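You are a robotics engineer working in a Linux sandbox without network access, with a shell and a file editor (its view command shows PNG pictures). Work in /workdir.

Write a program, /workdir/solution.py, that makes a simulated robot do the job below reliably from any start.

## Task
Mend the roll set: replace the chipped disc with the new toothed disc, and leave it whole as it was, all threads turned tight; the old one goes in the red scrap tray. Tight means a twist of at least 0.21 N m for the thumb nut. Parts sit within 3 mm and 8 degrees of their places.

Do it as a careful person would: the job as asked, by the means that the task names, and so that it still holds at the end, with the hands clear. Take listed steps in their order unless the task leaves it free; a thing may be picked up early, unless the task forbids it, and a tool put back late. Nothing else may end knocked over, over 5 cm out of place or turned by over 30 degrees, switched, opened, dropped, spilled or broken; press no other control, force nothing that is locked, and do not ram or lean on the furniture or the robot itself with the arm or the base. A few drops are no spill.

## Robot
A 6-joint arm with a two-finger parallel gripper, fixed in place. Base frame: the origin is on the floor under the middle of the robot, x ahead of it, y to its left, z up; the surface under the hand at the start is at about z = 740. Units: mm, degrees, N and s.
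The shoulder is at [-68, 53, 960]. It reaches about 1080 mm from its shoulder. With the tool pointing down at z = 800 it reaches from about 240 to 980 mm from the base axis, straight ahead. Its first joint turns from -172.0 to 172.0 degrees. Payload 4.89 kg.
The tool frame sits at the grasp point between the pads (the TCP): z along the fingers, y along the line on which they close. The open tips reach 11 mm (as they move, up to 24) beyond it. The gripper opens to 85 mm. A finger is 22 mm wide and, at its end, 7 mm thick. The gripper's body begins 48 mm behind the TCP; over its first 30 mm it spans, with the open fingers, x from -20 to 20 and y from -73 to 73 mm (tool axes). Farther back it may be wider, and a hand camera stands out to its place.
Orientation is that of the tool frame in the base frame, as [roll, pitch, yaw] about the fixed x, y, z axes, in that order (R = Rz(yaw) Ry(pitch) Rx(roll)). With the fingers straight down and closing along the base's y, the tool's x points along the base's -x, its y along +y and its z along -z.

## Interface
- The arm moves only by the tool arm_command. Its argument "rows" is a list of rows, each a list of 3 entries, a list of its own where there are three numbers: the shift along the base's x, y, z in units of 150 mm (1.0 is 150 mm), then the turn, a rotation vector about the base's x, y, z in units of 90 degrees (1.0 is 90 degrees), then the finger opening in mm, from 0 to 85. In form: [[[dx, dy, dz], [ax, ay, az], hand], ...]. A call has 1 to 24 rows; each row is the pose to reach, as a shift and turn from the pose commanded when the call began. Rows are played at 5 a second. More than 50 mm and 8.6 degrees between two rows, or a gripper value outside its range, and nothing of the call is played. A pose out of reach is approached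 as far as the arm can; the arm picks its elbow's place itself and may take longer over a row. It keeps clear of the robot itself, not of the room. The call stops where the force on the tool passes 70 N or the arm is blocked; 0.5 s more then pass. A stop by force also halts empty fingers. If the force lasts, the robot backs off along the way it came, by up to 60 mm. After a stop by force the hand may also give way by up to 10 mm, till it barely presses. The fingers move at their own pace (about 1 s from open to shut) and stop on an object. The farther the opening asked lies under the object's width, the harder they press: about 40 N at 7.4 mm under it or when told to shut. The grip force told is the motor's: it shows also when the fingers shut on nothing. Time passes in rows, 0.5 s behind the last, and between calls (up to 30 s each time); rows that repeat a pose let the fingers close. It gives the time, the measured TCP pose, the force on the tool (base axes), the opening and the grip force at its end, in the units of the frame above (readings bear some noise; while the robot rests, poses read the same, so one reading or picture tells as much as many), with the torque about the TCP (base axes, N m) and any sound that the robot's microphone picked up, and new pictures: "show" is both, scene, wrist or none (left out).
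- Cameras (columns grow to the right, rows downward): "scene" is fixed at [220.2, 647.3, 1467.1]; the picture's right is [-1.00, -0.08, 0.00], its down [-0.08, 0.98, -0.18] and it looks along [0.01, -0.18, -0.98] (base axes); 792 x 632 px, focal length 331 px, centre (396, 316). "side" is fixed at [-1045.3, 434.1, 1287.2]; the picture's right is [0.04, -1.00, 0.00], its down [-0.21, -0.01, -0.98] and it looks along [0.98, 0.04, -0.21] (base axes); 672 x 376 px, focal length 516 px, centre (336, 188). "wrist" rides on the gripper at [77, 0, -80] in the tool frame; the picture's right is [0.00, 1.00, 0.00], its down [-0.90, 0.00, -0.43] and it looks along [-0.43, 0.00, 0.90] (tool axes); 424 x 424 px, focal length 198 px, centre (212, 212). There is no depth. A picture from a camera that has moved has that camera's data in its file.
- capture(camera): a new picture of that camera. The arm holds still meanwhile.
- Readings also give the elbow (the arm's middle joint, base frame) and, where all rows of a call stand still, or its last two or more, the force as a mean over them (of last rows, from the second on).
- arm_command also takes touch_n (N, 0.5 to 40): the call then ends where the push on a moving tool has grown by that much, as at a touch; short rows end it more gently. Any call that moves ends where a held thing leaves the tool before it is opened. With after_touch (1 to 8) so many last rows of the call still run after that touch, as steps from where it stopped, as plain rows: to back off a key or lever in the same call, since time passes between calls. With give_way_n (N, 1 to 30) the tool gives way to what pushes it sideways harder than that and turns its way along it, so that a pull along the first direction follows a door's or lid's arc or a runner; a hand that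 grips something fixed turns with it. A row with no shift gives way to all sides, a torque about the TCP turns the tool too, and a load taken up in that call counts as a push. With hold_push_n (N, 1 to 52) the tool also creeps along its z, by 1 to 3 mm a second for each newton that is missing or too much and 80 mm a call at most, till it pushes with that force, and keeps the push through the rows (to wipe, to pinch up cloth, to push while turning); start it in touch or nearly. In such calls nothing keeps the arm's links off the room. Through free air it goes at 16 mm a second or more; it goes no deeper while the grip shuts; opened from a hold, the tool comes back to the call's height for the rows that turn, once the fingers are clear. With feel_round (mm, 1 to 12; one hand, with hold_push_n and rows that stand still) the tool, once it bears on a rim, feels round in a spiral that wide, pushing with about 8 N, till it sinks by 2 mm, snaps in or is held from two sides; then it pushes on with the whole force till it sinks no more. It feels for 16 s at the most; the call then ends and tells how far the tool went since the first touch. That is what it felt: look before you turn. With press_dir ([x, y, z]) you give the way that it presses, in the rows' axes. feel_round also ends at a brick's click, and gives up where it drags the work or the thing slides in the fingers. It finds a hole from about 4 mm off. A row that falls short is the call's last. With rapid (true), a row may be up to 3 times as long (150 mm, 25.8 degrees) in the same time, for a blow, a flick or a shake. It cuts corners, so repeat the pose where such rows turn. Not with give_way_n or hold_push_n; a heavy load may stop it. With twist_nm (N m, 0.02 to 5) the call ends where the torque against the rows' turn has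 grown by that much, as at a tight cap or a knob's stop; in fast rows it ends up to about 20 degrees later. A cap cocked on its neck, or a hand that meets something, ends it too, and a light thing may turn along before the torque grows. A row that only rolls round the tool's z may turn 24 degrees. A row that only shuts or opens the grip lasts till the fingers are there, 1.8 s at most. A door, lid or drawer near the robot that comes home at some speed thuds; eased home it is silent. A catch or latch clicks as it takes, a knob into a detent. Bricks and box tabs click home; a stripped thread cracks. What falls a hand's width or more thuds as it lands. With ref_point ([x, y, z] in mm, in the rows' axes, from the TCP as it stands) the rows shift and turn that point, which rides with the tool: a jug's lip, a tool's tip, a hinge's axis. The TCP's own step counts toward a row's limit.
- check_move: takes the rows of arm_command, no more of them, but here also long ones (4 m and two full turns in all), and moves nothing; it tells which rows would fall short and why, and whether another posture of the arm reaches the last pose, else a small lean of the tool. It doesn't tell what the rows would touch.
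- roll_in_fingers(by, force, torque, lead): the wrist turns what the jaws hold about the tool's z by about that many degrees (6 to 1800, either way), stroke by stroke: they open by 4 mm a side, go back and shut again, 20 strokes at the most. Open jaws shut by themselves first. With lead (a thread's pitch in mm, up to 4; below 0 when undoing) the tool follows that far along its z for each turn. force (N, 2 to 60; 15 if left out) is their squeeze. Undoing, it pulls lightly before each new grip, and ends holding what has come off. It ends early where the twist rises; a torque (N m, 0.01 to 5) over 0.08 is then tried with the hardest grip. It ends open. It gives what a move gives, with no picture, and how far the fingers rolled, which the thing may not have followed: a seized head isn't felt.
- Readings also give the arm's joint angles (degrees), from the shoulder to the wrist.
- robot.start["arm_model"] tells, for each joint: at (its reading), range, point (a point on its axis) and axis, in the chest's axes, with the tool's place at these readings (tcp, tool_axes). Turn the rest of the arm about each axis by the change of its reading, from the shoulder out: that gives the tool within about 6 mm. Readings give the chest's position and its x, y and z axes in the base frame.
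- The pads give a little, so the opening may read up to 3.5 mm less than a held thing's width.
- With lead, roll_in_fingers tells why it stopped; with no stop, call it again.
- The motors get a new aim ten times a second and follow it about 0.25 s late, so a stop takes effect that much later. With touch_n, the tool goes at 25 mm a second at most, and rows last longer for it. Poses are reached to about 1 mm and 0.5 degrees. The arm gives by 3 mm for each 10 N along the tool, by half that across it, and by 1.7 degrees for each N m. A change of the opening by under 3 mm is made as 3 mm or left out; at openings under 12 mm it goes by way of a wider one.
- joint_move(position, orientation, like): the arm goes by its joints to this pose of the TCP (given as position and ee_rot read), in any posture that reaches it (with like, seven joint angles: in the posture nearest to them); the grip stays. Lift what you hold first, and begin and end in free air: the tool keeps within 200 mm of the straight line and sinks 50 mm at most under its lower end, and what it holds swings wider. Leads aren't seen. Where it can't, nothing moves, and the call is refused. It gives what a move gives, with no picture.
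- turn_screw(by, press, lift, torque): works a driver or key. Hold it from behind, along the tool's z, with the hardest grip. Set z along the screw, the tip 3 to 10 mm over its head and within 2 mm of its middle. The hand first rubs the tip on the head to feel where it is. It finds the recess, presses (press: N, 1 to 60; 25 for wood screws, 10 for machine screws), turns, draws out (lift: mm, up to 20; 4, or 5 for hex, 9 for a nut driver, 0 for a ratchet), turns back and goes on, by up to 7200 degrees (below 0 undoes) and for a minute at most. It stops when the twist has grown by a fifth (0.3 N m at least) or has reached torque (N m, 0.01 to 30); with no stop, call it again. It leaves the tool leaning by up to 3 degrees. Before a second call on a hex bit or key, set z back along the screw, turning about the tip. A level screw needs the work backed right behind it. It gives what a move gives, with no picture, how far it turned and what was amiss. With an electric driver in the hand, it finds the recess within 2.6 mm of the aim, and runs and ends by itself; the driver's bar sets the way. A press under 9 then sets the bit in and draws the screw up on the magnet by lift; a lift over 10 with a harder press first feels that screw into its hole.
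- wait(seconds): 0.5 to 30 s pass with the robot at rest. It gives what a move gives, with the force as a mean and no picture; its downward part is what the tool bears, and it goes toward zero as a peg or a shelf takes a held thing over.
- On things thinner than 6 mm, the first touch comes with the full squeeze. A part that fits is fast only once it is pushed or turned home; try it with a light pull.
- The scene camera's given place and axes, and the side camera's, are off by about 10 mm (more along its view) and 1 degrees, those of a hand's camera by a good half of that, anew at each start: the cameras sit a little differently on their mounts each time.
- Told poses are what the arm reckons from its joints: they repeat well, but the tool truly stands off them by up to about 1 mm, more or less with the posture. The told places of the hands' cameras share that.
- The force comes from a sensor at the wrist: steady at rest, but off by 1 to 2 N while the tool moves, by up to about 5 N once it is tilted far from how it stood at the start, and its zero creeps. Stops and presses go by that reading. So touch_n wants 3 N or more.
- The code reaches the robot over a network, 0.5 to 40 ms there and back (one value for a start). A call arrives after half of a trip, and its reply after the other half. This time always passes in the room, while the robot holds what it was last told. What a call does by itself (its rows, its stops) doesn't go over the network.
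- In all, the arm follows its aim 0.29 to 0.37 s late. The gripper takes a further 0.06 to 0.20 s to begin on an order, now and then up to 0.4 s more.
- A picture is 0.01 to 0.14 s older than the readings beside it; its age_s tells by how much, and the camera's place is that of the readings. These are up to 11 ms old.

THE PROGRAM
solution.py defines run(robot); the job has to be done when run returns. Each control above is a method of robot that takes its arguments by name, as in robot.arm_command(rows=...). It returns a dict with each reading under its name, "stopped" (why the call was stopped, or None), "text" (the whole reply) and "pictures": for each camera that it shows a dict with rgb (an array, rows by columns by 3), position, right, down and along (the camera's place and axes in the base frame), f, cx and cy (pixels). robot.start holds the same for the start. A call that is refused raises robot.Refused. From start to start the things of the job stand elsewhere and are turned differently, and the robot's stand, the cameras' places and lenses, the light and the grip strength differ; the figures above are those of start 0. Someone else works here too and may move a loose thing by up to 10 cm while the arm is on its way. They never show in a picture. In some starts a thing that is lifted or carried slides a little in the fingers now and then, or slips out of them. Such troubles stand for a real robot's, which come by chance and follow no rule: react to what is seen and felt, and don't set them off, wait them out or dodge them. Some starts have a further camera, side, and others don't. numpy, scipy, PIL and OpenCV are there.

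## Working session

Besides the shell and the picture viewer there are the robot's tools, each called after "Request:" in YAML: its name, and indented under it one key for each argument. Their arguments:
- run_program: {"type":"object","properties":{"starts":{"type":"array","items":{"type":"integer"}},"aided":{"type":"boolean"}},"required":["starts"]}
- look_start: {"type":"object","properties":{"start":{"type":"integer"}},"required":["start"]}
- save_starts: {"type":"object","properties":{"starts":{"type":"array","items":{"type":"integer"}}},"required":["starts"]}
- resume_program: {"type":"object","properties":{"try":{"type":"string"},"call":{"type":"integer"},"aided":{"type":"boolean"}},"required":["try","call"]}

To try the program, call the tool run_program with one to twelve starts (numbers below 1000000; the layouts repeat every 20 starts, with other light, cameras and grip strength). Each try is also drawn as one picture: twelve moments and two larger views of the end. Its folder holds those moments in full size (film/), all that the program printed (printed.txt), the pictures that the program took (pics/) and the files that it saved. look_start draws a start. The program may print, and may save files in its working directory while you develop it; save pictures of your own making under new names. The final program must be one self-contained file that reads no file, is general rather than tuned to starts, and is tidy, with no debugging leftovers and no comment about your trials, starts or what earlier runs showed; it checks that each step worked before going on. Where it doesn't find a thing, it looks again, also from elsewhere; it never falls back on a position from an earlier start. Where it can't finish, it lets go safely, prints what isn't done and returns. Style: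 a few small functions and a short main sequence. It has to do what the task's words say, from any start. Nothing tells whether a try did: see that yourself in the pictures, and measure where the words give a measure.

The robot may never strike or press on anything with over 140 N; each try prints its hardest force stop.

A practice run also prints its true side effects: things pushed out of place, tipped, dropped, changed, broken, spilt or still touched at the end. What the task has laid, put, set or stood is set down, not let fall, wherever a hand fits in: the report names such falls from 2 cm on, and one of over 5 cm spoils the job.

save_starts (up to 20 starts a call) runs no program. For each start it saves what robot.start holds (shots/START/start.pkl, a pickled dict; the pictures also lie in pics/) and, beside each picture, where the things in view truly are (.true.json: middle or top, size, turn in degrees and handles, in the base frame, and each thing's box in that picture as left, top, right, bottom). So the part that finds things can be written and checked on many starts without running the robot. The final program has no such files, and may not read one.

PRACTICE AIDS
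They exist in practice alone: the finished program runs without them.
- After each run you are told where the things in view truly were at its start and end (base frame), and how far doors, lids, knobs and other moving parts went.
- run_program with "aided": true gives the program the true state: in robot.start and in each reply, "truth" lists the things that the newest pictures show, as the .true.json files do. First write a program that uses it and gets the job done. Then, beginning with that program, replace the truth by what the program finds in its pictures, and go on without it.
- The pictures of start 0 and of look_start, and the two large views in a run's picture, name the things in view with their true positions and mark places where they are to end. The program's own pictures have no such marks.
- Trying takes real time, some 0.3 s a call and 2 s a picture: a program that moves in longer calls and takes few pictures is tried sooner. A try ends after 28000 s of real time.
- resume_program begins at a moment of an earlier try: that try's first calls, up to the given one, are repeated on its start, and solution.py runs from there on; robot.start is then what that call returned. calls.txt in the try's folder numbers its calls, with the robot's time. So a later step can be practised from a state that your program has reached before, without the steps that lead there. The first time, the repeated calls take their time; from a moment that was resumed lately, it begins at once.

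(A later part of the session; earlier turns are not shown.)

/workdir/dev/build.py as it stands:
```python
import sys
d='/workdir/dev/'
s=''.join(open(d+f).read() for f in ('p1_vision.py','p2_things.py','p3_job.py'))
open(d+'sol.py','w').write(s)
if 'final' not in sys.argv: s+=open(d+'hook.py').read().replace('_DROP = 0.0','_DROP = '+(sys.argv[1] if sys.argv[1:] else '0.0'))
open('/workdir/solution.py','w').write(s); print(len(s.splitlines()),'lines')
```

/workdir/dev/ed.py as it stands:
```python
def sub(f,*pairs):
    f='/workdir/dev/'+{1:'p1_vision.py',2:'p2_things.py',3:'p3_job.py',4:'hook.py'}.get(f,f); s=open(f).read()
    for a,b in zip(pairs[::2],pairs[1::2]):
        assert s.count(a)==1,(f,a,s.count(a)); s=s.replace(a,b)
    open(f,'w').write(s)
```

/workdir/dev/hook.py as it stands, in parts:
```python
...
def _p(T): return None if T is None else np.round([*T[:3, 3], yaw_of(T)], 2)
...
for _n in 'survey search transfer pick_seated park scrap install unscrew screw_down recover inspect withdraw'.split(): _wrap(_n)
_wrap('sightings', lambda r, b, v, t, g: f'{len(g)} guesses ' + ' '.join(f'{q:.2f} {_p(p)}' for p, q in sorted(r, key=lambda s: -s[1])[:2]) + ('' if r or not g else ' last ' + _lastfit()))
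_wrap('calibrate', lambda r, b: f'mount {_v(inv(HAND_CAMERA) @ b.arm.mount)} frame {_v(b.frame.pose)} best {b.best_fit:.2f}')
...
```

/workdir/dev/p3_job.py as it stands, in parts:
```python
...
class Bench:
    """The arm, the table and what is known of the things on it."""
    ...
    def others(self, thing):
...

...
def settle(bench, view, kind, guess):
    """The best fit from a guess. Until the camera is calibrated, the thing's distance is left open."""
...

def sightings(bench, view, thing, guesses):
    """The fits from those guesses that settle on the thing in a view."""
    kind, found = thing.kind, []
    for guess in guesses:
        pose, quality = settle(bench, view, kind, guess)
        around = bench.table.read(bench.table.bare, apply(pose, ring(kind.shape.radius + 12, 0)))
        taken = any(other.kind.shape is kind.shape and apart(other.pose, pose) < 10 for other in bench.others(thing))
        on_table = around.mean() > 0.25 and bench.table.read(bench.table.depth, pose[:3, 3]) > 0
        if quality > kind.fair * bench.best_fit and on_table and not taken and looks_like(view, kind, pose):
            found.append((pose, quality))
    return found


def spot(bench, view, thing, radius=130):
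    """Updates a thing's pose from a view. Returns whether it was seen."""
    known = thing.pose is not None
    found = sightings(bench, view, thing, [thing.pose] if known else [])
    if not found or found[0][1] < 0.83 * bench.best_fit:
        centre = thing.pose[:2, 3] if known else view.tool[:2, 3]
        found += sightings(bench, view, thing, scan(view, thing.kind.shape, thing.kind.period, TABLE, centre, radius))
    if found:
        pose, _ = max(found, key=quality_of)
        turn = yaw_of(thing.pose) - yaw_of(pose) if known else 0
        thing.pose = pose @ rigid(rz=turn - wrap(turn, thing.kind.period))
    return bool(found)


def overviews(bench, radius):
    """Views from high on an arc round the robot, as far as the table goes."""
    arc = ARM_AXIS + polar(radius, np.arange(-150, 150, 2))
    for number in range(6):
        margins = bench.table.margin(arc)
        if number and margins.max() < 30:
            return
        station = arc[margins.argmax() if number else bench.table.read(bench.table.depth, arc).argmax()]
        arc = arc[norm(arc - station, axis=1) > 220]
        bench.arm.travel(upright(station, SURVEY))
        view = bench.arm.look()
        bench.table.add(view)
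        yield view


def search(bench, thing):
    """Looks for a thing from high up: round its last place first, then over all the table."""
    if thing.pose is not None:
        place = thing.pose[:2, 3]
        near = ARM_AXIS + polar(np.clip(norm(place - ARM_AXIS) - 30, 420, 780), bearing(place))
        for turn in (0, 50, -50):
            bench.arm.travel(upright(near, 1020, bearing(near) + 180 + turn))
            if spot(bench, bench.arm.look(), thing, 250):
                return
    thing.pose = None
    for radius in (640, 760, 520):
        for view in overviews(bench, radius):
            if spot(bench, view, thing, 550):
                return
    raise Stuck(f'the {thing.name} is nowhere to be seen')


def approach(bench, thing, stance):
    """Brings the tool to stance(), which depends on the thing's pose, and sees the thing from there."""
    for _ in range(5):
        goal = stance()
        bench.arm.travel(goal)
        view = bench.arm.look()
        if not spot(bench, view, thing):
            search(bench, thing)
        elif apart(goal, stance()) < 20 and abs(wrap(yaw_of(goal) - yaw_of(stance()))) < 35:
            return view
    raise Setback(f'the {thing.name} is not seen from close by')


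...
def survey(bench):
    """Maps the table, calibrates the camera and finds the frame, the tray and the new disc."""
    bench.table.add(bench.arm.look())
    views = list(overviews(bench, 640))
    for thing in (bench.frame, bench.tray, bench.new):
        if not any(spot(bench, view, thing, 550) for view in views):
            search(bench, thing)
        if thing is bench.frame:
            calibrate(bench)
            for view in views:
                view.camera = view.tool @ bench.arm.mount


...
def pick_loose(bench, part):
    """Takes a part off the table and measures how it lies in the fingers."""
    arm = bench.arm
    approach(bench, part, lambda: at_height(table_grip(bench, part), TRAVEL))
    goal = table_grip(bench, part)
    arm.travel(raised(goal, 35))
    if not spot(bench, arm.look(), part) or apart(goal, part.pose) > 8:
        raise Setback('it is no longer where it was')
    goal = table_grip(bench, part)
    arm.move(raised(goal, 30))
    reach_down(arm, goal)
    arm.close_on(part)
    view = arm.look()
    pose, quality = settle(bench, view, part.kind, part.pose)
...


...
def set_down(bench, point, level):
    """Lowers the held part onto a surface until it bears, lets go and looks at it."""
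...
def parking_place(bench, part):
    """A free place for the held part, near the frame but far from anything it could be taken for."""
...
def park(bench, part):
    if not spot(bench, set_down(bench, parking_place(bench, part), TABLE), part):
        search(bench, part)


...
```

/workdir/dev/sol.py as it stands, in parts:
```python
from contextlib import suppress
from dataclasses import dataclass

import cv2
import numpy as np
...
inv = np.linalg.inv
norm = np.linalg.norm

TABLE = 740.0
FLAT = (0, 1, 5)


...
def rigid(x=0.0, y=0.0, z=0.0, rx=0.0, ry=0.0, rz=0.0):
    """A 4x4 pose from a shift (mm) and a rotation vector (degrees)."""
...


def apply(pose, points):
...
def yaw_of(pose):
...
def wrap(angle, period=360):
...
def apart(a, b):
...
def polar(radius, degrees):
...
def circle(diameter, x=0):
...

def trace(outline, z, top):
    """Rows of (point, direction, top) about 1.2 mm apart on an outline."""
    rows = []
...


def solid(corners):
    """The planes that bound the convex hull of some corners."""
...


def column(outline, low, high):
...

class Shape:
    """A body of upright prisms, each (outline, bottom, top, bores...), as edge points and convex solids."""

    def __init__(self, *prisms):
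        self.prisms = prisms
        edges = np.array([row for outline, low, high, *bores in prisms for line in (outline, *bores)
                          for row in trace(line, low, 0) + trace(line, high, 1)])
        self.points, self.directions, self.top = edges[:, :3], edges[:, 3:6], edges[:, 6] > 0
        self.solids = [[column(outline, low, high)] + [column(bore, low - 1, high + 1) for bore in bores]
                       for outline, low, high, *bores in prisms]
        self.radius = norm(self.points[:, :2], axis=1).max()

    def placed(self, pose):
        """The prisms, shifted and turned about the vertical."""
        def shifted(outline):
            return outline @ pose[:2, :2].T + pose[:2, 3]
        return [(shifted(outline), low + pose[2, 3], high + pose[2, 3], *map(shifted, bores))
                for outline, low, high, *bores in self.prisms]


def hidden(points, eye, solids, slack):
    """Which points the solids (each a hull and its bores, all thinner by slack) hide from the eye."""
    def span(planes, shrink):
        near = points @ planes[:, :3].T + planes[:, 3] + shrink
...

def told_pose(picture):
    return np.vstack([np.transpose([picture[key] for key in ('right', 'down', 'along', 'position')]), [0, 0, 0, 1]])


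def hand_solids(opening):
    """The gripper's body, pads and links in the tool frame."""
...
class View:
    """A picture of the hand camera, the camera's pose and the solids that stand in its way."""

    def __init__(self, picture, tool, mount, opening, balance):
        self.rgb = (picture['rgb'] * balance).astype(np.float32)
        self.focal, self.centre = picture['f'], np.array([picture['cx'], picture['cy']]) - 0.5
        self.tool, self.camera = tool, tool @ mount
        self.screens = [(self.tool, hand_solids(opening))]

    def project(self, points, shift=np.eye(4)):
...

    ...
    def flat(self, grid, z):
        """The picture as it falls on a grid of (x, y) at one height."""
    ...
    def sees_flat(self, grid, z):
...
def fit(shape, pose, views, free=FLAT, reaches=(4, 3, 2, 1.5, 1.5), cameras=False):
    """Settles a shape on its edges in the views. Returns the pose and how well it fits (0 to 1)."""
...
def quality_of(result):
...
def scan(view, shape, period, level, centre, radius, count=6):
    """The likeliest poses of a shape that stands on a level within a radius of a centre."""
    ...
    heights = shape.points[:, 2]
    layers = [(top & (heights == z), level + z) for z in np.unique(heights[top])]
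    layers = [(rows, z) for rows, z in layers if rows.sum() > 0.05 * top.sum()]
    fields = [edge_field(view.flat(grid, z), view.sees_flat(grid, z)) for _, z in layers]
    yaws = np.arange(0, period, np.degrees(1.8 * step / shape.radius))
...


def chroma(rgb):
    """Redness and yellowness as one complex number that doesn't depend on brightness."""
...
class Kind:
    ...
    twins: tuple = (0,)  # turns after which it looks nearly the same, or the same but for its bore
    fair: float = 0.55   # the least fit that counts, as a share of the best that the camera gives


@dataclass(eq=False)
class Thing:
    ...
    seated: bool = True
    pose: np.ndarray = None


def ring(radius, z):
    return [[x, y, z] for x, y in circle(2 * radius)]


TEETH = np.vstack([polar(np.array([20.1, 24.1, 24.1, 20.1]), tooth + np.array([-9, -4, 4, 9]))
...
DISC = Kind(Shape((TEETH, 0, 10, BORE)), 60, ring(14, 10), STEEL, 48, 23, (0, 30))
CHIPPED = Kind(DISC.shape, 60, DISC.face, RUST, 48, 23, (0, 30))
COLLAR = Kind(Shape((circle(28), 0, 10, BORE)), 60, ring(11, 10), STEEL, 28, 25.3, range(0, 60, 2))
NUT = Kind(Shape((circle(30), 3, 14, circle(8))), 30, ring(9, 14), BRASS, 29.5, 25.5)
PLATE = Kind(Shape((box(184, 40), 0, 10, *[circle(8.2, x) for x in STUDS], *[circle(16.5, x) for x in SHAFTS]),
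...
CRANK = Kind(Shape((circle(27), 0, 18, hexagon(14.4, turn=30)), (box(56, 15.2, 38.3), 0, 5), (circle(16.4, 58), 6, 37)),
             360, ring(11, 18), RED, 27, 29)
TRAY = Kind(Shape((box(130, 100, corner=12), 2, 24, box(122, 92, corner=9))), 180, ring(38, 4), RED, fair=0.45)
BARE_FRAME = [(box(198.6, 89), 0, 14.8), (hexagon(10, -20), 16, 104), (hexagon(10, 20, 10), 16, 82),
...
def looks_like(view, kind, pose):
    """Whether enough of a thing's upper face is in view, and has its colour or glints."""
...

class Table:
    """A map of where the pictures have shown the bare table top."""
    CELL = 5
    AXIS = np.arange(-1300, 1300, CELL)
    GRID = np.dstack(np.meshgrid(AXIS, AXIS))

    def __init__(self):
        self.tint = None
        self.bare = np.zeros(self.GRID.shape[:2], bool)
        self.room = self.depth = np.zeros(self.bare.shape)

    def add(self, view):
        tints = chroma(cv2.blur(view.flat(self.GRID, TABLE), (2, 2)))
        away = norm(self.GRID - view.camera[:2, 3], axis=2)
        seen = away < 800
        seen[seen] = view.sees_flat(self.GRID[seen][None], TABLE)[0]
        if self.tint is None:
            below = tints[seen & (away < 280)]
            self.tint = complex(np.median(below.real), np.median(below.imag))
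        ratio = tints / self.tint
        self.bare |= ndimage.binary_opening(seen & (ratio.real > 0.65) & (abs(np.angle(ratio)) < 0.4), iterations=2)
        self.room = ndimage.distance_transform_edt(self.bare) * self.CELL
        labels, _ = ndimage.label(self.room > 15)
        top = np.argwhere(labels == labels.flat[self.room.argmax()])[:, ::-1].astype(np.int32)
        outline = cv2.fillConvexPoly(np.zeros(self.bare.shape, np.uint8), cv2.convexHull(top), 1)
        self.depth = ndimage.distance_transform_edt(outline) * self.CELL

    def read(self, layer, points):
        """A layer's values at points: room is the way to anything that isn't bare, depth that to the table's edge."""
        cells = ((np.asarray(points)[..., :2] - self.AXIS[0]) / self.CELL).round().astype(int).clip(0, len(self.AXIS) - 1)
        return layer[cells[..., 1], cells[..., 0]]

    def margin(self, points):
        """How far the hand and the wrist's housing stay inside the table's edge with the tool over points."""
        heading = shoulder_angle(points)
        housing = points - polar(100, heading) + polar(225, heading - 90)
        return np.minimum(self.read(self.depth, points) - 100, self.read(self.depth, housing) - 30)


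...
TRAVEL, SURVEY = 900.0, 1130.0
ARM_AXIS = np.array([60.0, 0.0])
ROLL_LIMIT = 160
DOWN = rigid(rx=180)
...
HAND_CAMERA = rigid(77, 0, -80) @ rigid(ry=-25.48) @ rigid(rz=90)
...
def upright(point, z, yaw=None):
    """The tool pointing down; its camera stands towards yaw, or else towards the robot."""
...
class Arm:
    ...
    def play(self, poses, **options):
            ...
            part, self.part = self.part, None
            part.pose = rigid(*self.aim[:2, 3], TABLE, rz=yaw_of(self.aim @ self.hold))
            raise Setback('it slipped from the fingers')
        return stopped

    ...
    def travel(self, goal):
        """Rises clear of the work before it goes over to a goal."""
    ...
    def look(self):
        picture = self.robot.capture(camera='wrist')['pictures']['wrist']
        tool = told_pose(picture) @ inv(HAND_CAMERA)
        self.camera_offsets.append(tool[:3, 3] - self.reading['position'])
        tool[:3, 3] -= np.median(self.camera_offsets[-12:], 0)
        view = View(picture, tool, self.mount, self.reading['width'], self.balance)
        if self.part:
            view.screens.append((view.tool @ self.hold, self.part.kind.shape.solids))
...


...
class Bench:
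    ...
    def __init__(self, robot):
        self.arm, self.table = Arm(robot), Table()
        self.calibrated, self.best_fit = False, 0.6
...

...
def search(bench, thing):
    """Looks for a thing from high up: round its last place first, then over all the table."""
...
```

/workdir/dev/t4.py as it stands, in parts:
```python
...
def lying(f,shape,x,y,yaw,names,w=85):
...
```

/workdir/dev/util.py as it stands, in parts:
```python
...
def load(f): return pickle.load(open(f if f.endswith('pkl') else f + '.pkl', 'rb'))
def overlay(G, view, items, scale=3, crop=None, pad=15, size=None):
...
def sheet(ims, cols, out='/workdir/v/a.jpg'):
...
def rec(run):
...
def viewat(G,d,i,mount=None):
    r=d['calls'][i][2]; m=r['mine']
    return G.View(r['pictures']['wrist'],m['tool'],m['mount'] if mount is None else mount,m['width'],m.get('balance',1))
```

View /workdir/v/b.jpg

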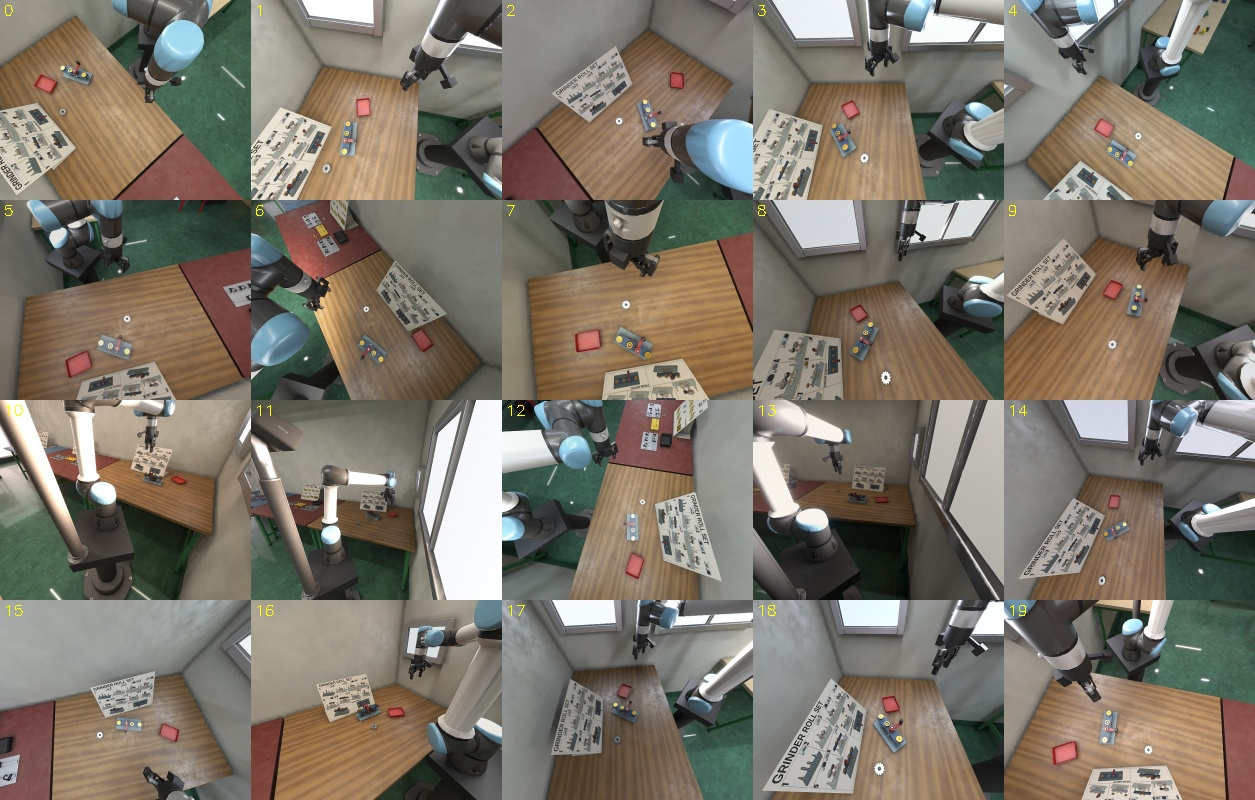

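```bash
cd /workdir/dev; cat > mkstarts.py <<'E'
from util import *
import glob,re
S={}
for f in sorted(glob.glob('/workdir/shots/*/start.pkl')): S[int(f.split('/')[-2])]=load(f)['pictures']['scene']
for f in sorted(glob.glob('/workdir/runs/*/rec.pkl')):
    s=int(re.search(r'start(\d+)',f)[1])
    if s not in S:
        p=load(f)['start']['pictures']
        if 'scene' in p: S[s]=p['scene']
pickle.dump(S,open('scenes.pkl','wb')); print(sorted(S))
E
python3 mkstarts.py; python3 - <<'E'
from ed import sub
sub(1,'''    """A picture of the hand camera, the camera's pose and the solids that stand in its way."""

    def __init__(self, picture, tool, mount, opening, balance):
        self.rgb = (picture['rgb'] * balance).astype(np.float32)
        self.focal, self.centre = picture['f'], np.array([picture['cx'], picture['cy']]) - 0.5
        self.tool, self.camera = tool, tool @ mount
        self.screens = [(self.tool, hand_solids(opening))]
''','''    """A picture, the camera's pose and the solids that stand in its way."""

    def __init__(self, picture, balance=1):
        self.rgb = (picture['rgb'] * balance).astype(np.float32)
        self.focal, self.centre = picture['f'], np.array([picture['cx'], picture['cy']]) - 0.5
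        self.camera = np.eye(4)
        self.camera[:3] = np.transpose([picture[key] for key in ('right', 'down', 'along', 'position')])
        self.tool, self.screens = None, []
''','''def told_pose(picture):
    return np.vstack([np.transpose([picture[key] for key in ('right', 'down', 'along', 'position')]), [0, 0, 0, 1]])


''','')
sub(2,'''        picture = self.robot.capture(camera='wrist')['pictures']['wrist']
        tool = told_pose(picture) @ inv(HAND_CAMERA)
        self.camera_offsets.append(tool[:3, 3] - self.reading['position'])
        tool[:3, 3] -= np.median(self.camera_offsets[-12:], 0)
        view = View(picture, tool, self.mount, self.reading['width'], self.balance)
''','''        view = View(self.robot.capture(camera='wrist')['pictures']['wrist'], self.balance)
        view.tool = view.camera @ inv(HAND_CAMERA)
        self.camera_offsets.append(view.tool[:3, 3] - self.reading['position'])
        view.tool[:3, 3] -= np.median(self.camera_offsets[-12:], 0)
        view.camera = view.tool @ self.mount
        view.screens.append((view.tool, hand_solids(self.reading['width'])))
''')
s=open('p2_things.py').read()
a=s.index('class Table:'); b=s.index('    def read(self, layer')
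s=s[:a]+'''class Table:
    """A map of the table top: its outline, and where the hand camera has shown it bare."""
    CELL = 5
    AXIS = np.arange(-1300, 1300, CELL)
    GRID = np.dstack(np.meshgrid(AXIS, AXIS))

    def __init__(self, scene):
        self.rough = self.wood(scene)
        self.bare = np.zeros_like(self.rough)
        self.measure()

    def wood(self, view):
        """The cells in which a view shows the warm colour that prevails within the arm's reach."""
        tints = chroma(cv2.blur(view.flat(self.GRID, TABLE), (2, 2)))
        seen = norm(self.GRID - view.camera[:2, 3], axis=2) < (800 if view.screens else 2000)
        seen[seen] = view.sees_flat(self.GRID[seen][None], TABLE)[0]
        near = tints[seen & (abs(norm(self.GRID - ARM_AXIS, axis=2) - 650) < 250)]
        warm = near[abs(np.angle(near, deg=True) - 55) < 30]
        warm = warm[abs(warm) >= np.median(abs(warm))]
        ratio = tints / complex(np.median(warm.real), np.median(warm.imag))
        return ndimage.binary_opening(seen & (ratio.real > 0.6) & (abs(np.angle(ratio)) < 0.4), iterations=2)

    def measure(self):
        self.room = ndimage.distance_transform_edt(self.bare) * self.CELL
        inside = ndimage.distance_transform_edt(self.bare | self.rough) * self.CELL
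        labels, _ = ndimage.label(inside > 15)
        top = np.argwhere(labels == labels.flat[inside.argmax()])[:, ::-1].astype(np.int32)
        outline = cv2.fillConvexPoly(np.zeros(self.bare.shape, np.uint8), cv2.convexHull(top), 1)
        self.depth = ndimage.distance_transform_edt(outline) * self.CELL

    def add(self, view):
        self.bare |= self.wood(view)
        self.measure()

'''+s[b:]
open('p2_things.py','w').write(s)
sub(3,'''        self.arm, self.table = Arm(robot), Table()''','''        self.arm, self.table = Arm(robot), Table(View(robot.start['pictures']['scene']))''')
sub('util.py',"    return G.View(r['pictures']['wrist'],m['tool'],m['mount'] if mount is None else mount,m['width'],m.get('balance',1))",
"    v=G.View(r['pictures']['wrist'],m.get('balance',1)); v.tool=m['tool']; v.camera=v.tool@(m['mount'] if mount is None else mount); v.screens=[(v.tool,G.hand_solids(m['width']))]; return v")
E
python3 build.py; cat > t30.py <<'E'
from util import *
import sol as G
S=load('scenes'); ims=[]
for s in sorted(S):
    if len(sys.argv)>1 and not int(sys.argv[1])<=s<=int(sys.argv[2]): continue
    v=G.View(S[s]); T=G.Table(v)
    im=v.flat(T.GRID,740)[:,:,::-1].clip(0,255).astype('u1').copy(); im[~v.sees_flat(T.GRID.reshape(1,-1,2),740).reshape(im.shape[:2])]=0
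    for m,c in ((T.rough,(0,255,255)),(T.depth>0,(255,0,0))):
        cv2.drawContours(im,cv2.findContours(m.astype('u1'),cv2.RETR_LIST,cv2.CHAIN_APPROX_NONE)[0],-1,c,2)
    arc=G.ARM_AXIS+G.polar(640,np.arange(-150,150,2))
    for p in arc[T.margin(arc)>30]: cv2.circle(im,tuple(int(x) for x in (p+1300)/5),3,(0,0,255),-1)
    im=cv2.resize(im[170:,170:][::-1],(175,175),interpolation=cv2.INTER_AREA); cv2.putText(im,str(s),(3,170),0,.5,(255,255,255),1); ims.append(im)
sheet(ims,9,'/workdir/v/b.jpg')
E
python3 t30.py
```

```text
[0, 1, 2, 3, 4, 5, 6, 7, 8, 9, 10, 11, 12, 13, 14, 15, 16, 17, 18, 19, 20, 22, 24, 25, 26, 27, 28, 31, 32, 33, 35, 38, 40]
1144 lines
```

View /workdir/v/b.jpg

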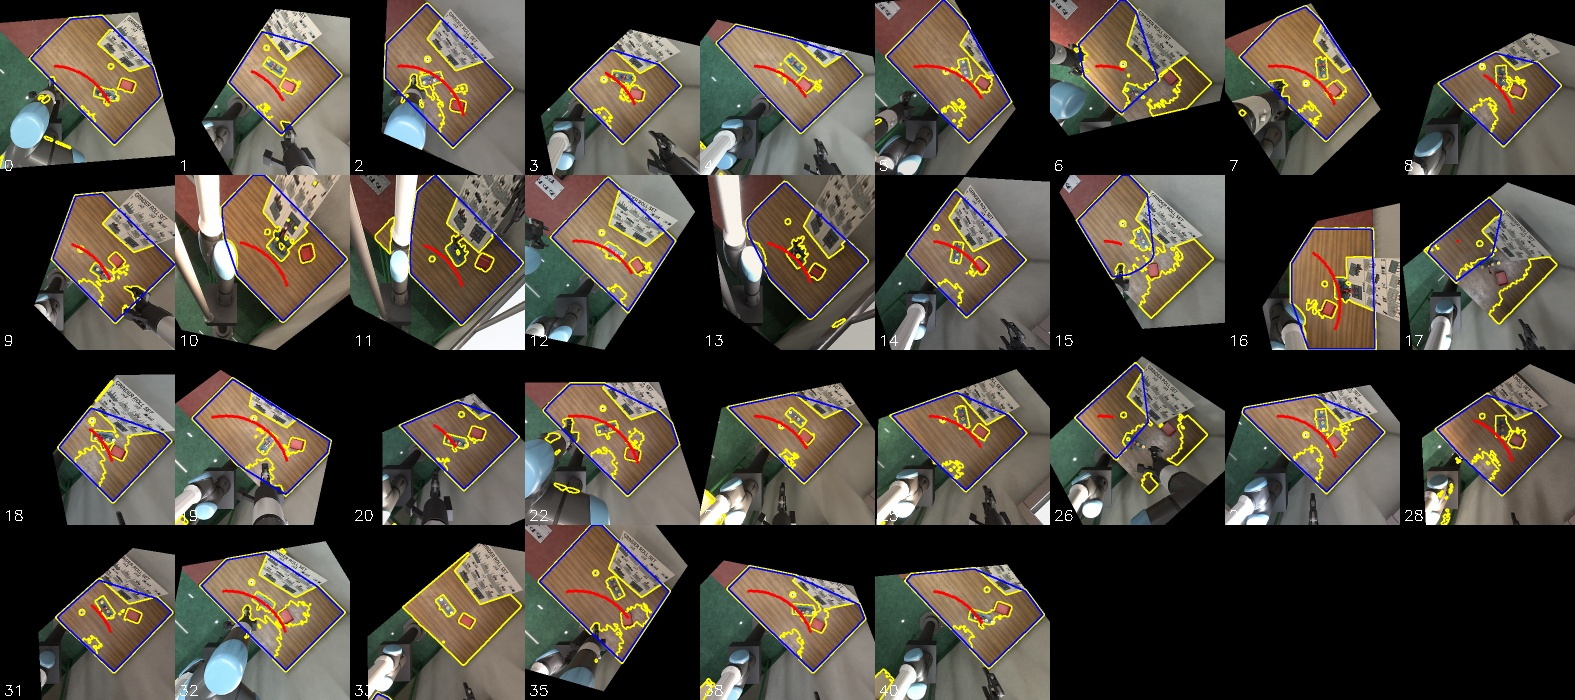

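```bash
cd /workdir/dev; python3 - <<'E'
from ed import sub
sub(2,'''        self.room = ndimage.distance_transform_edt(self.bare) * self.CELL
        inside = ndimage.distance_transform_edt(self.bare | self.rough) * self.CELL
        labels, _ = ndimage.label(inside > 15)
        top = np.argwhere(labels == labels.flat[inside.argmax()])[:, ::-1].astype(np.int32)
        outline = cv2.fillConvexPoly(np.zeros(self.bare.shape, np.uint8), cv2.convexHull(top), 1)
        self.depth = ndimage.distance_transform_edt(outline) * self.CELL
''','''        """The outline is the hull of the wide patches of wood that lie together, with only glare or things between."""
        def inside(cells):
            return ndimage.distance_transform_edt(cells) * self.CELL
        wide = inside(self.bare | self.rough) > 50
        groups, _ = ndimage.label(inside(~wide) < 250)
        top = wide & (groups == np.bincount(groups[wide & self.NEAR]).argmax())
        hull = cv2.convexHull(np.argwhere(top)[:, ::-1].astype(np.int32))
        core = cv2.fillConvexPoly(np.zeros(top.shape, np.uint8), hull, 1) > 0
        self.room, self.depth = inside(self.bare), 45 + inside(core) - inside(~core)
''','''    GRID = np.dstack(np.meshgrid(AXIS, AXIS))

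''','''    GRID = np.dstack(np.meshgrid(AXIS, AXIS))
    NEAR = abs(norm(GRID - ARM_AXIS, axis=2) - 650) < 250

''',"tints[seen & (abs(norm(self.GRID - ARM_AXIS, axis=2) - 650) < 250)]","tints[seen & self.NEAR]",
"ARM_AXIS = np.array([60.0, 0.0])\n","",
"TABLE = 740.0\n" if 0 else "class Table:","class Table:",
"self.read(self.depth, points) - 100, self.read(self.depth, housing) - 30","self.read(self.depth, points) - 115, self.read(self.depth, housing) - 45")
sub(1,"TABLE = 740.0\n","TABLE = 740.0\nARM_AXIS = np.array([60.0, 0.0])\n")
sub(3,'''    """Views from high on an arc round the robot, as far as the table goes."""
    arc = ARM_AXIS + polar(radius, np.arange(-150, 150, 2))
    for number in range(6):
        margins = bench.table.margin(arc)
        if number and margins.max() < 30:
            return
        station = arc[margins.argmax() if number else bench.table.read(bench.table.depth, arc).argmax()]
        arc = arc[norm(arc - station, axis=1) > 220]
        bench.arm.travel(upright(station, SURVEY))
        view = bench.arm.look()
        bench.table.add(view)
        yield view
''','''    """Views from high on an arc round the robot: first over the table's middle, then out to its ends."""
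    arc = ARM_AXIS + polar(radius, np.arange(-150, 150))
    station, gaps, views = arc[bench.table.margin(arc).argmax()], np.inf, []
    while len(views) < 6:
        bench.arm.travel(upright(station, SURVEY))
        views.append(bench.arm.look())
        bench.table.add(views[-1])
        gaps = np.minimum(gaps, norm(arc - station, axis=1))
        unseen = np.where(bench.table.margin(arc) > 20, gaps, 0)
        if unseen.max() < (110 if len(views) > 2 else 40):
            break
        station = arc[unseen.argmax()]
    return views
''',
'''def spot(bench, view, thing, radius=130):
    """Updates a thing's pose from a view. Returns whether it was seen."""
    known = thing.pose is not None
    found = sightings(bench, view, thing, [thing.pose] if known else [])
    if not found or found[0][1] < 0.83 * bench.best_fit:
        centre = thing.pose[:2, 3] if known else view.tool[:2, 3]
        found += sightings(bench, view, thing, scan(view, thing.kind.shape, thing.kind.period, TABLE, centre, radius))
    if found:
''','''def spot(bench, views, thing, radius=130):
    """Updates a thing's pose from its best fit in some views. Returns whether it was seen."""
    known, found = thing.pose is not None, []
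    for view in views:
        found += sightings(bench, view, thing, [thing.pose] if known else [])
        if not any(quality > 0.83 * bench.best_fit for _, quality in found):
            centre = (thing.pose if known else view.tool)[:2, 3]
            found += sightings(bench, view, thing, scan(view, thing.kind.shape, thing.kind.period, TABLE, centre, radius))
    if found:
''',
"if spot(bench, bench.arm.look(), thing, 250):","if spot(bench, [bench.arm.look()], thing, 250):",
'''        for view in overviews(bench, radius):
            if spot(bench, view, thing, 550):
                return
''','''        if spot(bench, overviews(bench, radius), thing, 550):
            return
''',
"if not spot(bench, view, thing):\n            search","if not spot(bench, [view], thing):\n            search",
'''    bench.table.add(bench.arm.look())
    views = list(overviews(bench, 640))
''','''    views = overviews(bench, 640)
''',
"if not any(spot(bench, view, thing, 550) for view in views):","if not spot(bench, views, thing, 550):",
"spot(bench, arm.look(), part)","spot(bench, [arm.look()], part)",
"spot(bench, set_down(bench, parking_place(bench, part), TABLE), part)","spot(bench, [set_down(bench, parking_place(bench, part), TABLE)], part)",
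)
E
python3 build.py; python3 t30.py
```

```text
1148 lines
```

View /workdir/v/b.jpg

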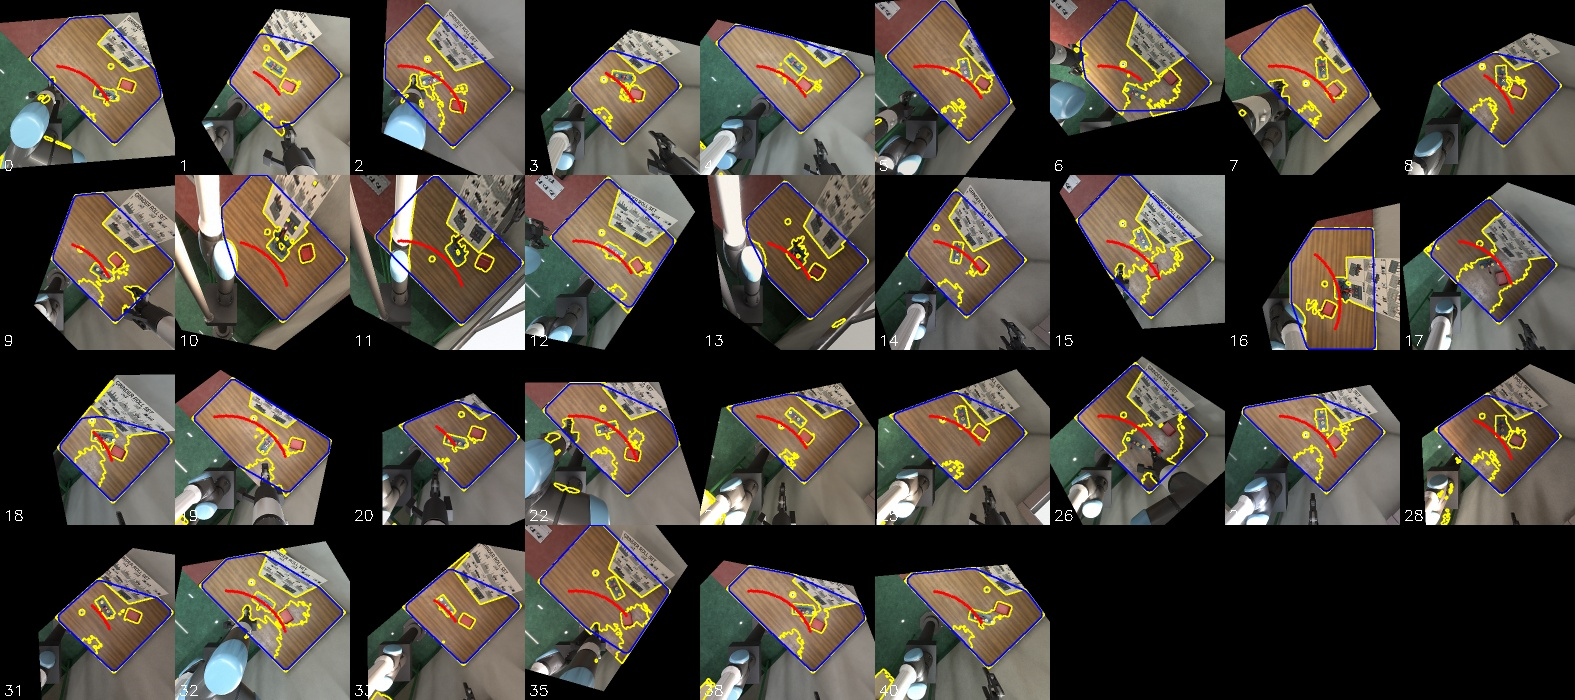

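```bash
cd /workdir/dev
python3 - <<'E'
from util import *
import sol as G
ims=[]
for run,key,lo in (('018_start28','crank',30),('015_start16','nut',75),('015_start9','nut',107),('015_start17','collar',356)):
    d=rec(run); C=d['calls']; n=0; seen=set()
    for i in range(lo,len(C)):
        if C[i][0]!='capture': continue
        T=[t for t in C[i][2]['truth'] if key in t['name'] and 'centre' in t and t['tilt']>20 and (t['tilt']<160 or key=='nut')]
        if not T: continue
        v=viewat(G,d,i); h=round((v.tool[2,3]-740)/40)
        if h in seen or h>5: continue
        seen.add(h); t=T[0]; p=v.project(np.array(t['centre'],float)); r=int(50*198/np.linalg.norm(v.camera[:3,3]-t['centre']))
        im=cv2.getRectSubPix(v.rgb[:,:,::-1].clip(0,255).astype('u1'),(2*r,2*r),tuple(p)); im=cv2.resize(im,(260,260),interpolation=cv2.INTER_CUBIC)
        cv2.putText(im,f'{run[4:]} #{i} h{v.tool[2,3]-740:.0f} t{t["tilt"]}',(3,15),0,.45,(0,255,255),1); ims.append(im); print(run,i,t['centre'],t['tilt'],t['yaw'],t.get('size'))
sheet(ims,5)
E
```

```text
018_start28 31 [414.0, 509.0, 751.0] 90 176.0 [27.0, 80.0, 40.0]
018_start28 40 [414.0, 509.0, 751.0] 90 176.0 [27.0, 80.0, 40.0]
015_start16 77 [602.0, 207.0, 747.0] 180 -112.0 [30.0, 30.0, 14.0]
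015_start16 84 [602.0, 207.0, 747.0] 180 -112.0 [30.0, 30.0, 14.0]
015_start16 88 [602.0, 207.0, 747.0] 180 -112.0 [30.0, 30.0, 14.0]
015_start9 109 [430.0, 356.0, 751.0] 35 -89.0 [30.0, 30.0, 14.0]
015_start9 116 [430.0, 356.0, 751.0] 35 -89.0 [30.0, 30.0, 14.0]
015_start9 120 [430.0, 356.0, 751.0] 35 -89.0 [30.0, 30.0, 14.0]
015_start17 358 [333.0, 540.0, 754.0] 90 -172.0 [28.0, 28.0, 10.0]
```

View /workdir/v/a.jpg

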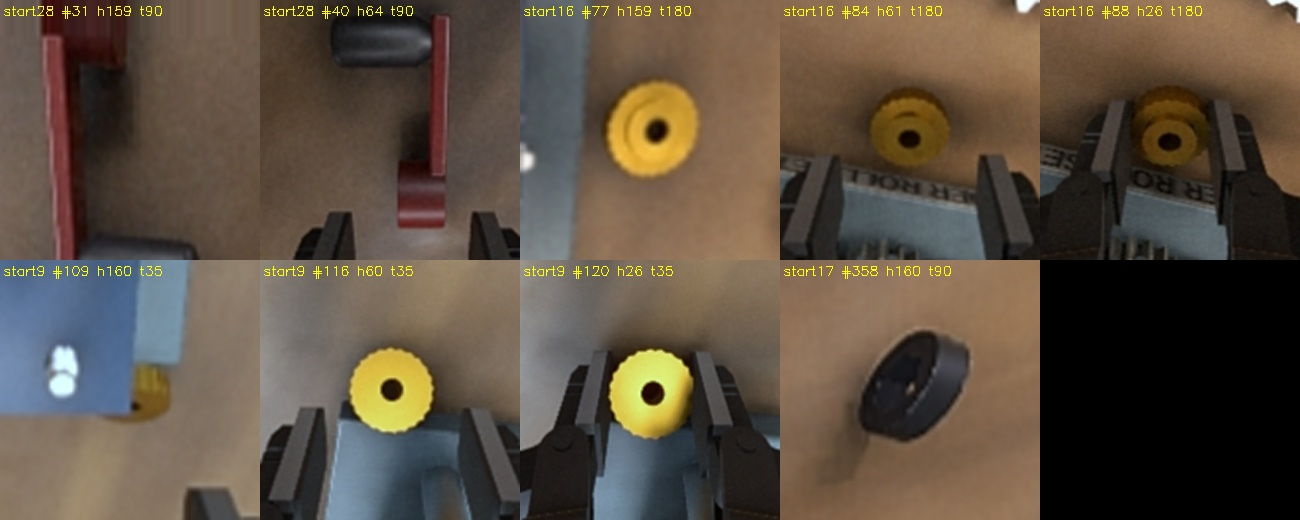

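```bash
cd /workdir/dev; python3 - <<'E'
from ed import sub
s=open('p1_vision.py').read()
a=s.index('def trace('); b=s.index('def solid(')
s=s[:a]+'''def trace(a, b):
    """Rows of point and direction, about 1.2 mm apart on a line."""
    count = max(1, round(norm(b - a) / 1.2))
    return [[*(a + (b - a) * (i + 0.5) / count), *((b - a) / norm(b - a))] for i in range(count)]


def rim(outline, z):
    corners = np.c_[outline, np.full(len(outline), z)]
    return [row for a, b in zip(corners, np.roll(corners, -1, 0)) for row in trace(a, b)]


'''+s[b:]
a=s.index('class Shape:'); b=s.index('    def placed(')
s=s[:a]+'''class Shape:
    """A body of prisms, each (outline, bottom, top, bores...), as edge points and convex solids.

    The prisms stand upright, unless rest gives the pose in which the body lies.
    """

    def __init__(self, *prisms, rest=np.eye(4)):
        self.prisms, self.solids, upper, lower = prisms, [], [], []
        for outline, low, high, *bores in prisms:
            for line in outline, *bores:
                upper += rim(line, high) if rest[2, 2] > -0.5 else rim(line, low)
                lower += rim(line, low) if rest[2, 2] > -0.5 else rim(line, high)
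            hulls = [column(outline, low, high)] + [column(bore, low - 1, high + 1) for bore in bores]
            self.solids.append([hull @ inv(rest) for hull in hulls])
            if abs(rest[2, 2]) < 0.5:
                for flank in outline[[outline[:, 0].argmin(), outline[:, 0].argmax()]]:
                    upper += trace(np.append(flank, low), np.append(flank, high))
        edges = np.array(upper + lower)
        self.points, self.directions = apply(rest, edges[:, :3]), edges[:, 3:] @ rest[:3, :3].T
        self.top = (np.arange(len(edges)) < len(upper)) | (abs(rest[2, 2]) < 0.5)
        self.radius = norm(self.points[:, :2], axis=1).max()

'''+s[b:]
open('p1_vision.py','w').write(s)
sub(1,'''    layers = [(top & (heights == z), level + z) for z in np.unique(heights[top])]
    layers = [(rows, z) for rows, z in layers if rows.sum() > 0.05 * top.sum()]
''','''    layers = [top & (heights // 5 == band) for band in np.unique(heights // 5)]
    layers = [(rows, level + heights[rows].mean()) for rows in layers if rows.sum() > 0.05 * top.sum()]
''')
sub(2,'''    fair: float = 0.55   # the least fit that counts, as a share of the best that the camera gives
''','''    fair: float = 0.55   # the least fit that counts, as a share of the best that the camera gives
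    fallen: tuple = ()   # the kinds that it becomes when it falls over
''','''    pose: np.ndarray = None

''','''    pose: np.ndarray = None
    dropped: bool = False    # it may have fallen over

    def __post_init__(self):
        self.upright = self.kind

''','''def ring(radius, z):''','''def lying(kind, rest, period=360, twins=(0,)):
    """A kind in a pose from which a turn about y, with its -x going down, leads towards upright."""
    return Kind(Shape(*kind.shape.prisms, rest=rest), period, apply(rest, kind.face), kind.colour, kind.width, 25.5, twins)


def on_edge(kind, spin=90, back=12.5):
    return rigid(-back, 0, kind.width / 2, ry=90) @ rigid(rz=spin)


def ring(radius, z):''',
'''NUT = Kind(Shape((circle(30), 3, 14, circle(8))), 30''','''NUT = Kind(Shape((circle(18), 0, 4, circle(8)), (circle(30), 4, 14, circle(8))), 30''',
'''TRAY = Kind(''','''DISC.fallen, CHIPPED.fallen, COLLAR.fallen = ([lying(kind, on_edge(kind))] for kind in (DISC, CHIPPED, COLLAR))
NUT.fallen = [lying(NUT, on_edge(NUT)), lying(NUT, rigid(z=14, ry=180), 30)]
CRANK.fallen = [lying(CRANK, on_edge(CRANK, side * 95.2 - 0, 17.5)) for side in (-1, 1)]
TRAY = Kind(''')
E
python3 build.py; python3 - <<'E'
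from util import *
import sol as G
for k in G.CRANK.fallen: print(k.shape.points.min(0).round(1),k.shape.points.max(0).round(1))
d=rec('015_start16')
for D in (16,17,18,19,20):
  for h in (3,4,5,6):
    sh=G.Shape((G.circle(D),0,h,G.circle(8)),(G.circle(30),h,14,G.circle(8)),rest=G.rigid(z=14,ry=180))
    print(D,h,[round(G.fit(sh,G.rigid(602,207,740),[viewat(G,d,i)])[1],2) for i in (77,84,88)],end=' | ')
  print()
E
```

```text
1177 lines
[-17.5 -66.7   0. ] [19.5 13.5 27. ]
[-17.5 -13.5   0. ] [19.5 66.7 27.1]
16 3 [0.7, 0.53, 0.45] | 16 4 [0.69, 0.58, 0.52] | 16 5 [0.68, 0.58, 0.5] | 16 6 [0.67, 0.52, 0.38] | 
17 3 [0.76, 0.53, 0.43] | 17 4 [0.74, 0.55, 0.53] | 17 5 [0.7, 0.58, 0.48] | 17 6 [0.71, 0.57, 0.4] | 
18 3 [0.8, 0.55, 0.46] | 18 4 [0.79, 0.62, 0.56] | 18 5 [0.75, 0.6, 0.53] | 18 6 [0.73, 0.58, 0.41] | 
19 3 [0.8, 0.59, 0.55] | 19 4 [0.77, 0.63, 0.66] | 19 5 [0.76, 0.63, 0.63] | 19 6 [0.74, 0.59, 0.46] | 
20 3 [0.79, 0.58, 0.58] | 20 4 [0.76, 0.62, 0.65] | 20 5 [0.75, 0.6, 0.61] | 20 6 [0.72, 0.56, 0.45] | 
```

```bash
cd /workdir/dev; python3 - <<'E'
from ed import sub
sub(2,"circle(18), 0, 4","circle(19.5), 0, 4","side * 95.2 - 0, 17.5)) for side in (-1, 1)]","spin, 17.5)) for spin in (-95.2, 95.2)]",
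"            part.pose = rigid(*self.aim[:2, 3], TABLE, rz=yaw_of(self.aim @ self.hold))\n","            part.pose, part.dropped = rigid(*self.aim[:2, 3], TABLE, rz=yaw_of(self.aim @ self.hold)), True\n")
s=open('p3_job.py').read()
a=s.index('def sightings('); b=s.index('def overviews(')
s=s[:a]+'''def sightings(bench, view, thing, kind, guesses):
    """The fits (pose, quality, kind) from those guesses that settle on the thing in a view."""
    table, found = bench.table, []
    for guess in guesses:
        pose, quality = settle(bench, view, kind, guess)
        around = table.read(table.bare, apply(pose, ring(kind.shape.radius + 12, 0)))
        on_table = around.mean() > 0.25 and table.read(table.depth, pose[:3, 3]) > 0
        taken = any(apart(other.pose, pose) < 15 for other in bench.others(thing) if other is not bench.tray)
        if quality > kind.fair * bench.best_fit and on_table and not taken and looks_like(view, kind, pose):
            found.append((pose, quality, kind))
    return found


def spot(bench, views, thing, radius=130):
    """Updates where and how a thing lies from its best fit in some views. Returns whether it was seen."""
    known, found = thing.pose is not None, []
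    for view, kind in product(views, [thing.upright, *thing.upright.fallen] if thing.dropped else [thing.kind]):
        fits = sightings(bench, view, thing, kind, [thing.pose] if known else [])
        if not any(quality_of(each) > 0.83 * bench.best_fit for each in fits + found * (not thing.dropped)):
            centre = (thing.pose if known else view.tool)[:2, 3]
            fits += sightings(bench, view, thing, kind, scan(view, kind.shape, kind.period, TABLE, centre, radius))
        found += fits
    if found:
        pose, _, thing.kind = max(found, key=quality_of)
        turn = yaw_of(thing.pose) - yaw_of(pose) if known else 0
        thing.pose = pose @ rigid(rz=turn - wrap(turn, thing.kind.period))
    return bool(found)


'''+s[b:]
open('p3_job.py','w').write(s)
sub(1,"from dataclasses import dataclass\n","from dataclasses import dataclass\nfrom itertools import product\n")
sub(4,"lambda r, b, v, t, g: f'{len(g)} guesses ' + ' '.join(f'{q:.2f} {_p(p)}' for p, q in sorted","lambda r, b, v, t, k, g: f'{len(g)} guesses ' + (f'K{t.upright.fallen.index(k)} ' if k in t.upright.fallen else '') + ' '.join(f'{q:.2f} {_p(p)}' for p, q, _ in sorted")
E
python3 build.py; cat > t31.py <<'E'
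from util import *
import sol as G, time, types
def bench_of(d):
    R=types.SimpleNamespace(start=d['start']); b=G.Bench(R); b.calibrated=True
    C=d['calls']
    for i,c in enumerate(C[:22]):
        if c[0]=='capture' and c[2]['mine']['tool'][2,3]>1100: b.table.add(viewat(G,d,i))
    import re
    return b
if __name__=='__main__':
  import re
  for run,name,idx in (('018_start28','hand crank',(31,33,35,37,40,42)),('015_start16','left thumb nut',(77,81,84,88)),('015_start17','spacing collar',(358,361,363)),('018_start40','hand crank',(434,436,438,440)),('018_start38','spacing collar',(165,167,169)),('018_start38','left thumb nut',range(68,80)),('018_start40','left thumb nut',range(68,84)),('018_start35','right thumb nut',range(110,125))):
    d=rec(run); b=bench_of(d); b.best_fit=float(re.findall(r'best ([\d.]+)',open(f'/workdir/runs/{run}/log.txt').read())[-1])
    part=[p for p in b.parts if p.name==name][0]; part.dropped=True; part.seated=False
    for i in range(min(idx),max(idx)+1):
        if d['calls'][i][0]!='capture': continue
        v=viewat(G,d,i); T=[t for t in d['calls'][i][2]['truth'] if name.split()[-1] in t['name'] and 'centre' in t and t['centre'][2]<765]
        if not T: continue
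        t=min(T,key=lambda t:np.linalg.norm(t['centre'][:2]-v.tool[:2,3])); o=[]; t0=time.time()
        for k in (part.upright,*part.upright.fallen):
            f=G.sightings(b,v,part,k,G.scan(v,k.shape,k.period,740,np.array(t['centre'][:2])+20,130))
            if f: p,q,_=max(f,key=G.quality_of); o.append(f'{q/b.best_fit:.2f}@{np.linalg.norm(G.apply(p,(k.shape.points.min(0)+k.shape.points.max(0))/2)[:2]-t["centre"][:2]):.0f}')
            else: o.append('-')
        print(run,name,i,'h',round(v.tool[2,3]-740),'tilt',t['tilt'],o,round(time.time()-t0,1))
E
python3 t31.py
```

```text
1179 lines
018_start28 hand crank 31 h 159 tilt 90 ['-', '-', '-'] 6.9
018_start28 hand crank 33 h 160 tilt 90 ['-', '0.68@13', '-'] 6.8
018_start28 hand crank 35 h 280 tilt 90 ['0.71@9', '0.99@3', '-'] 7.1
018_start28 hand crank 37 h 159 tilt 90 ['-', '-', '-'] 7.2
018_start28 hand crank 40 h 64 tilt 90 ['-', '-', '-'] 7.2
015_start16 left thumb nut 77 h 159 tilt 180 ['0.89@0', '-', '1.07@0'] 2.1
015_start16 left thumb nut 79 h 160 tilt 180 ['0.97@2', '-', '1.07@0'] 2.0
015_start16 left thumb nut 81 h 160 tilt 180 ['0.94@1', '-', '1.06@0'] 1.9
015_start16 left thumb nut 84 h 61 tilt 180 ['0.63@2', '-', '0.86@0'] 6.0
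015_start16 left thumb nut 88 h 26 tilt 180 ['0.65@0', '-', '-'] 6.0
015_start17 spacing collar 358 h 160 tilt 90 ['0.56@4', '-'] 1.8
015_start17 spacing collar 360 h 160 tilt 90 ['-', '-'] 2.0
015_start17 spacing collar 362 h 280 tilt 90 ['0.63@6', '0.95@85'] 1.0
018_start40 hand crank 435 h 160 tilt 0 ['1.07@1', '-', '0.78@39'] 6.9
018_start40 hand crank 437 h 160 tilt 0 ['0.93@0', '-', '-'] 7.6
018_start40 hand crank 439 h 160 tilt 0 ['0.87@0', '-', '-'] 7.9
018_start38 spacing collar 165 h 160 tilt 0 ['-', '0.89@126'] 2.0
018_start38 spacing collar 167 h 160 tilt 0 ['1.12@0', '-'] 2.0
018_start38 left thumb nut 78 h 160 tilt 0 ['1.07@1', '-', '0.87@1'] 2.1
018_start40 left thumb nut 76 h 160 tilt 0 ['1.08@0', '-', '0.93@1'] 2.0
018_start40 left thumb nut 78 h 160 tilt 0 ['-', '-', '-'] 2.0
018_start35 right thumb nut 118 h 160 tilt 0 ['1.10@1', '-', '0.95@1'] 1.9
018_start35 right thumb nut 120 h 159 tilt 0 ['1.38@0', '-', '0.87@3'] 2.0
```

```bash
cd /workdir/dev; cat > t32.py <<'E'
from t31 import *
ims=[]
for run,kind,i,c in (('018_start28',G.CRANK.fallen[0],37,(414,509)),('018_start28',G.CRANK.fallen[0],40,(414,509)),('015_start17',G.COLLAR.fallen[0],358,(333,540)),('015_start17',G.COLLAR.fallen[0],360,(333,540)),('015_start17',G.COLLAR.fallen[0],362,(333,540)),('018_start38',G.COLLAR.fallen[0],165,(400,369))):
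    d=rec(run); v=viewat(G,d,i); b=bench_of(d)
    gs=G.scan(v,kind.shape,kind.period,740,np.array(c)+20.,130); fs=[G.fit(kind.shape,g,[v]) for g in gs]
    print(run,i,[(np.round([*p[:2,3],G.yaw_of(p)]).tolist(),round(q,2),G.looks_like(v,kind,p)) for p,q in fs[:4]])
    p,q=max(fs,key=G.quality_of); ims.append(overlay(G,v,[(kind.shape,p)],4,size=330))
sheet(ims,3)
E
python3 t32.py
```

```text
018_start28 37 [([401.0, 507.0, 86.0], 0.57, np.False_), ([532.0, 520.0, -4.0], 0.36, np.False_)]
018_start28 40 [([405.0, 507.0, 87.0], 0.43, np.False_), ([528.0, 588.0, -4.0], 0.34, False), ([493.0, 533.0, 177.0], 0.23, np.False_), ([463.0, 473.0, -94.0], 0.43, np.False_)]
015_start17 358 [([405.0, 432.0, 151.0], 0.42, np.True_), ([418.0, 425.0, -32.0], 0.46, np.True_), ([476.0, 653.0, 43.0], 0.38, np.True_), ([467.0, 640.0, -128.0], 0.42, np.True_)]
015_start17 360 [([424.0, 483.0, 99.0], 0.34, np.False_), ([427.0, 469.0, -81.0], 0.34, np.True_), ([482.0, 481.0, -70.0], 0.31, np.True_), ([479.0, 496.0, 109.0], 0.32, np.False_)]
015_start17 362 [([432.0, 484.0, 104.0], 0.72, np.False_), ([344.0, 463.0, 104.0], 0.74, np.False_), ([425.0, 467.0, -77.0], 0.71, np.True_), ([347.0, 449.0, -76.0], 0.73, np.True_)]
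018_start38 165 [([515.0, 439.0, -85.0], 0.73, np.True_), ([521.0, 455.0, 89.0], 0.66, np.True_), ([488.0, 451.0, -94.0], 0.67, np.True_), ([550.0, 432.0, -78.0], 0.58, np.True_)]
```

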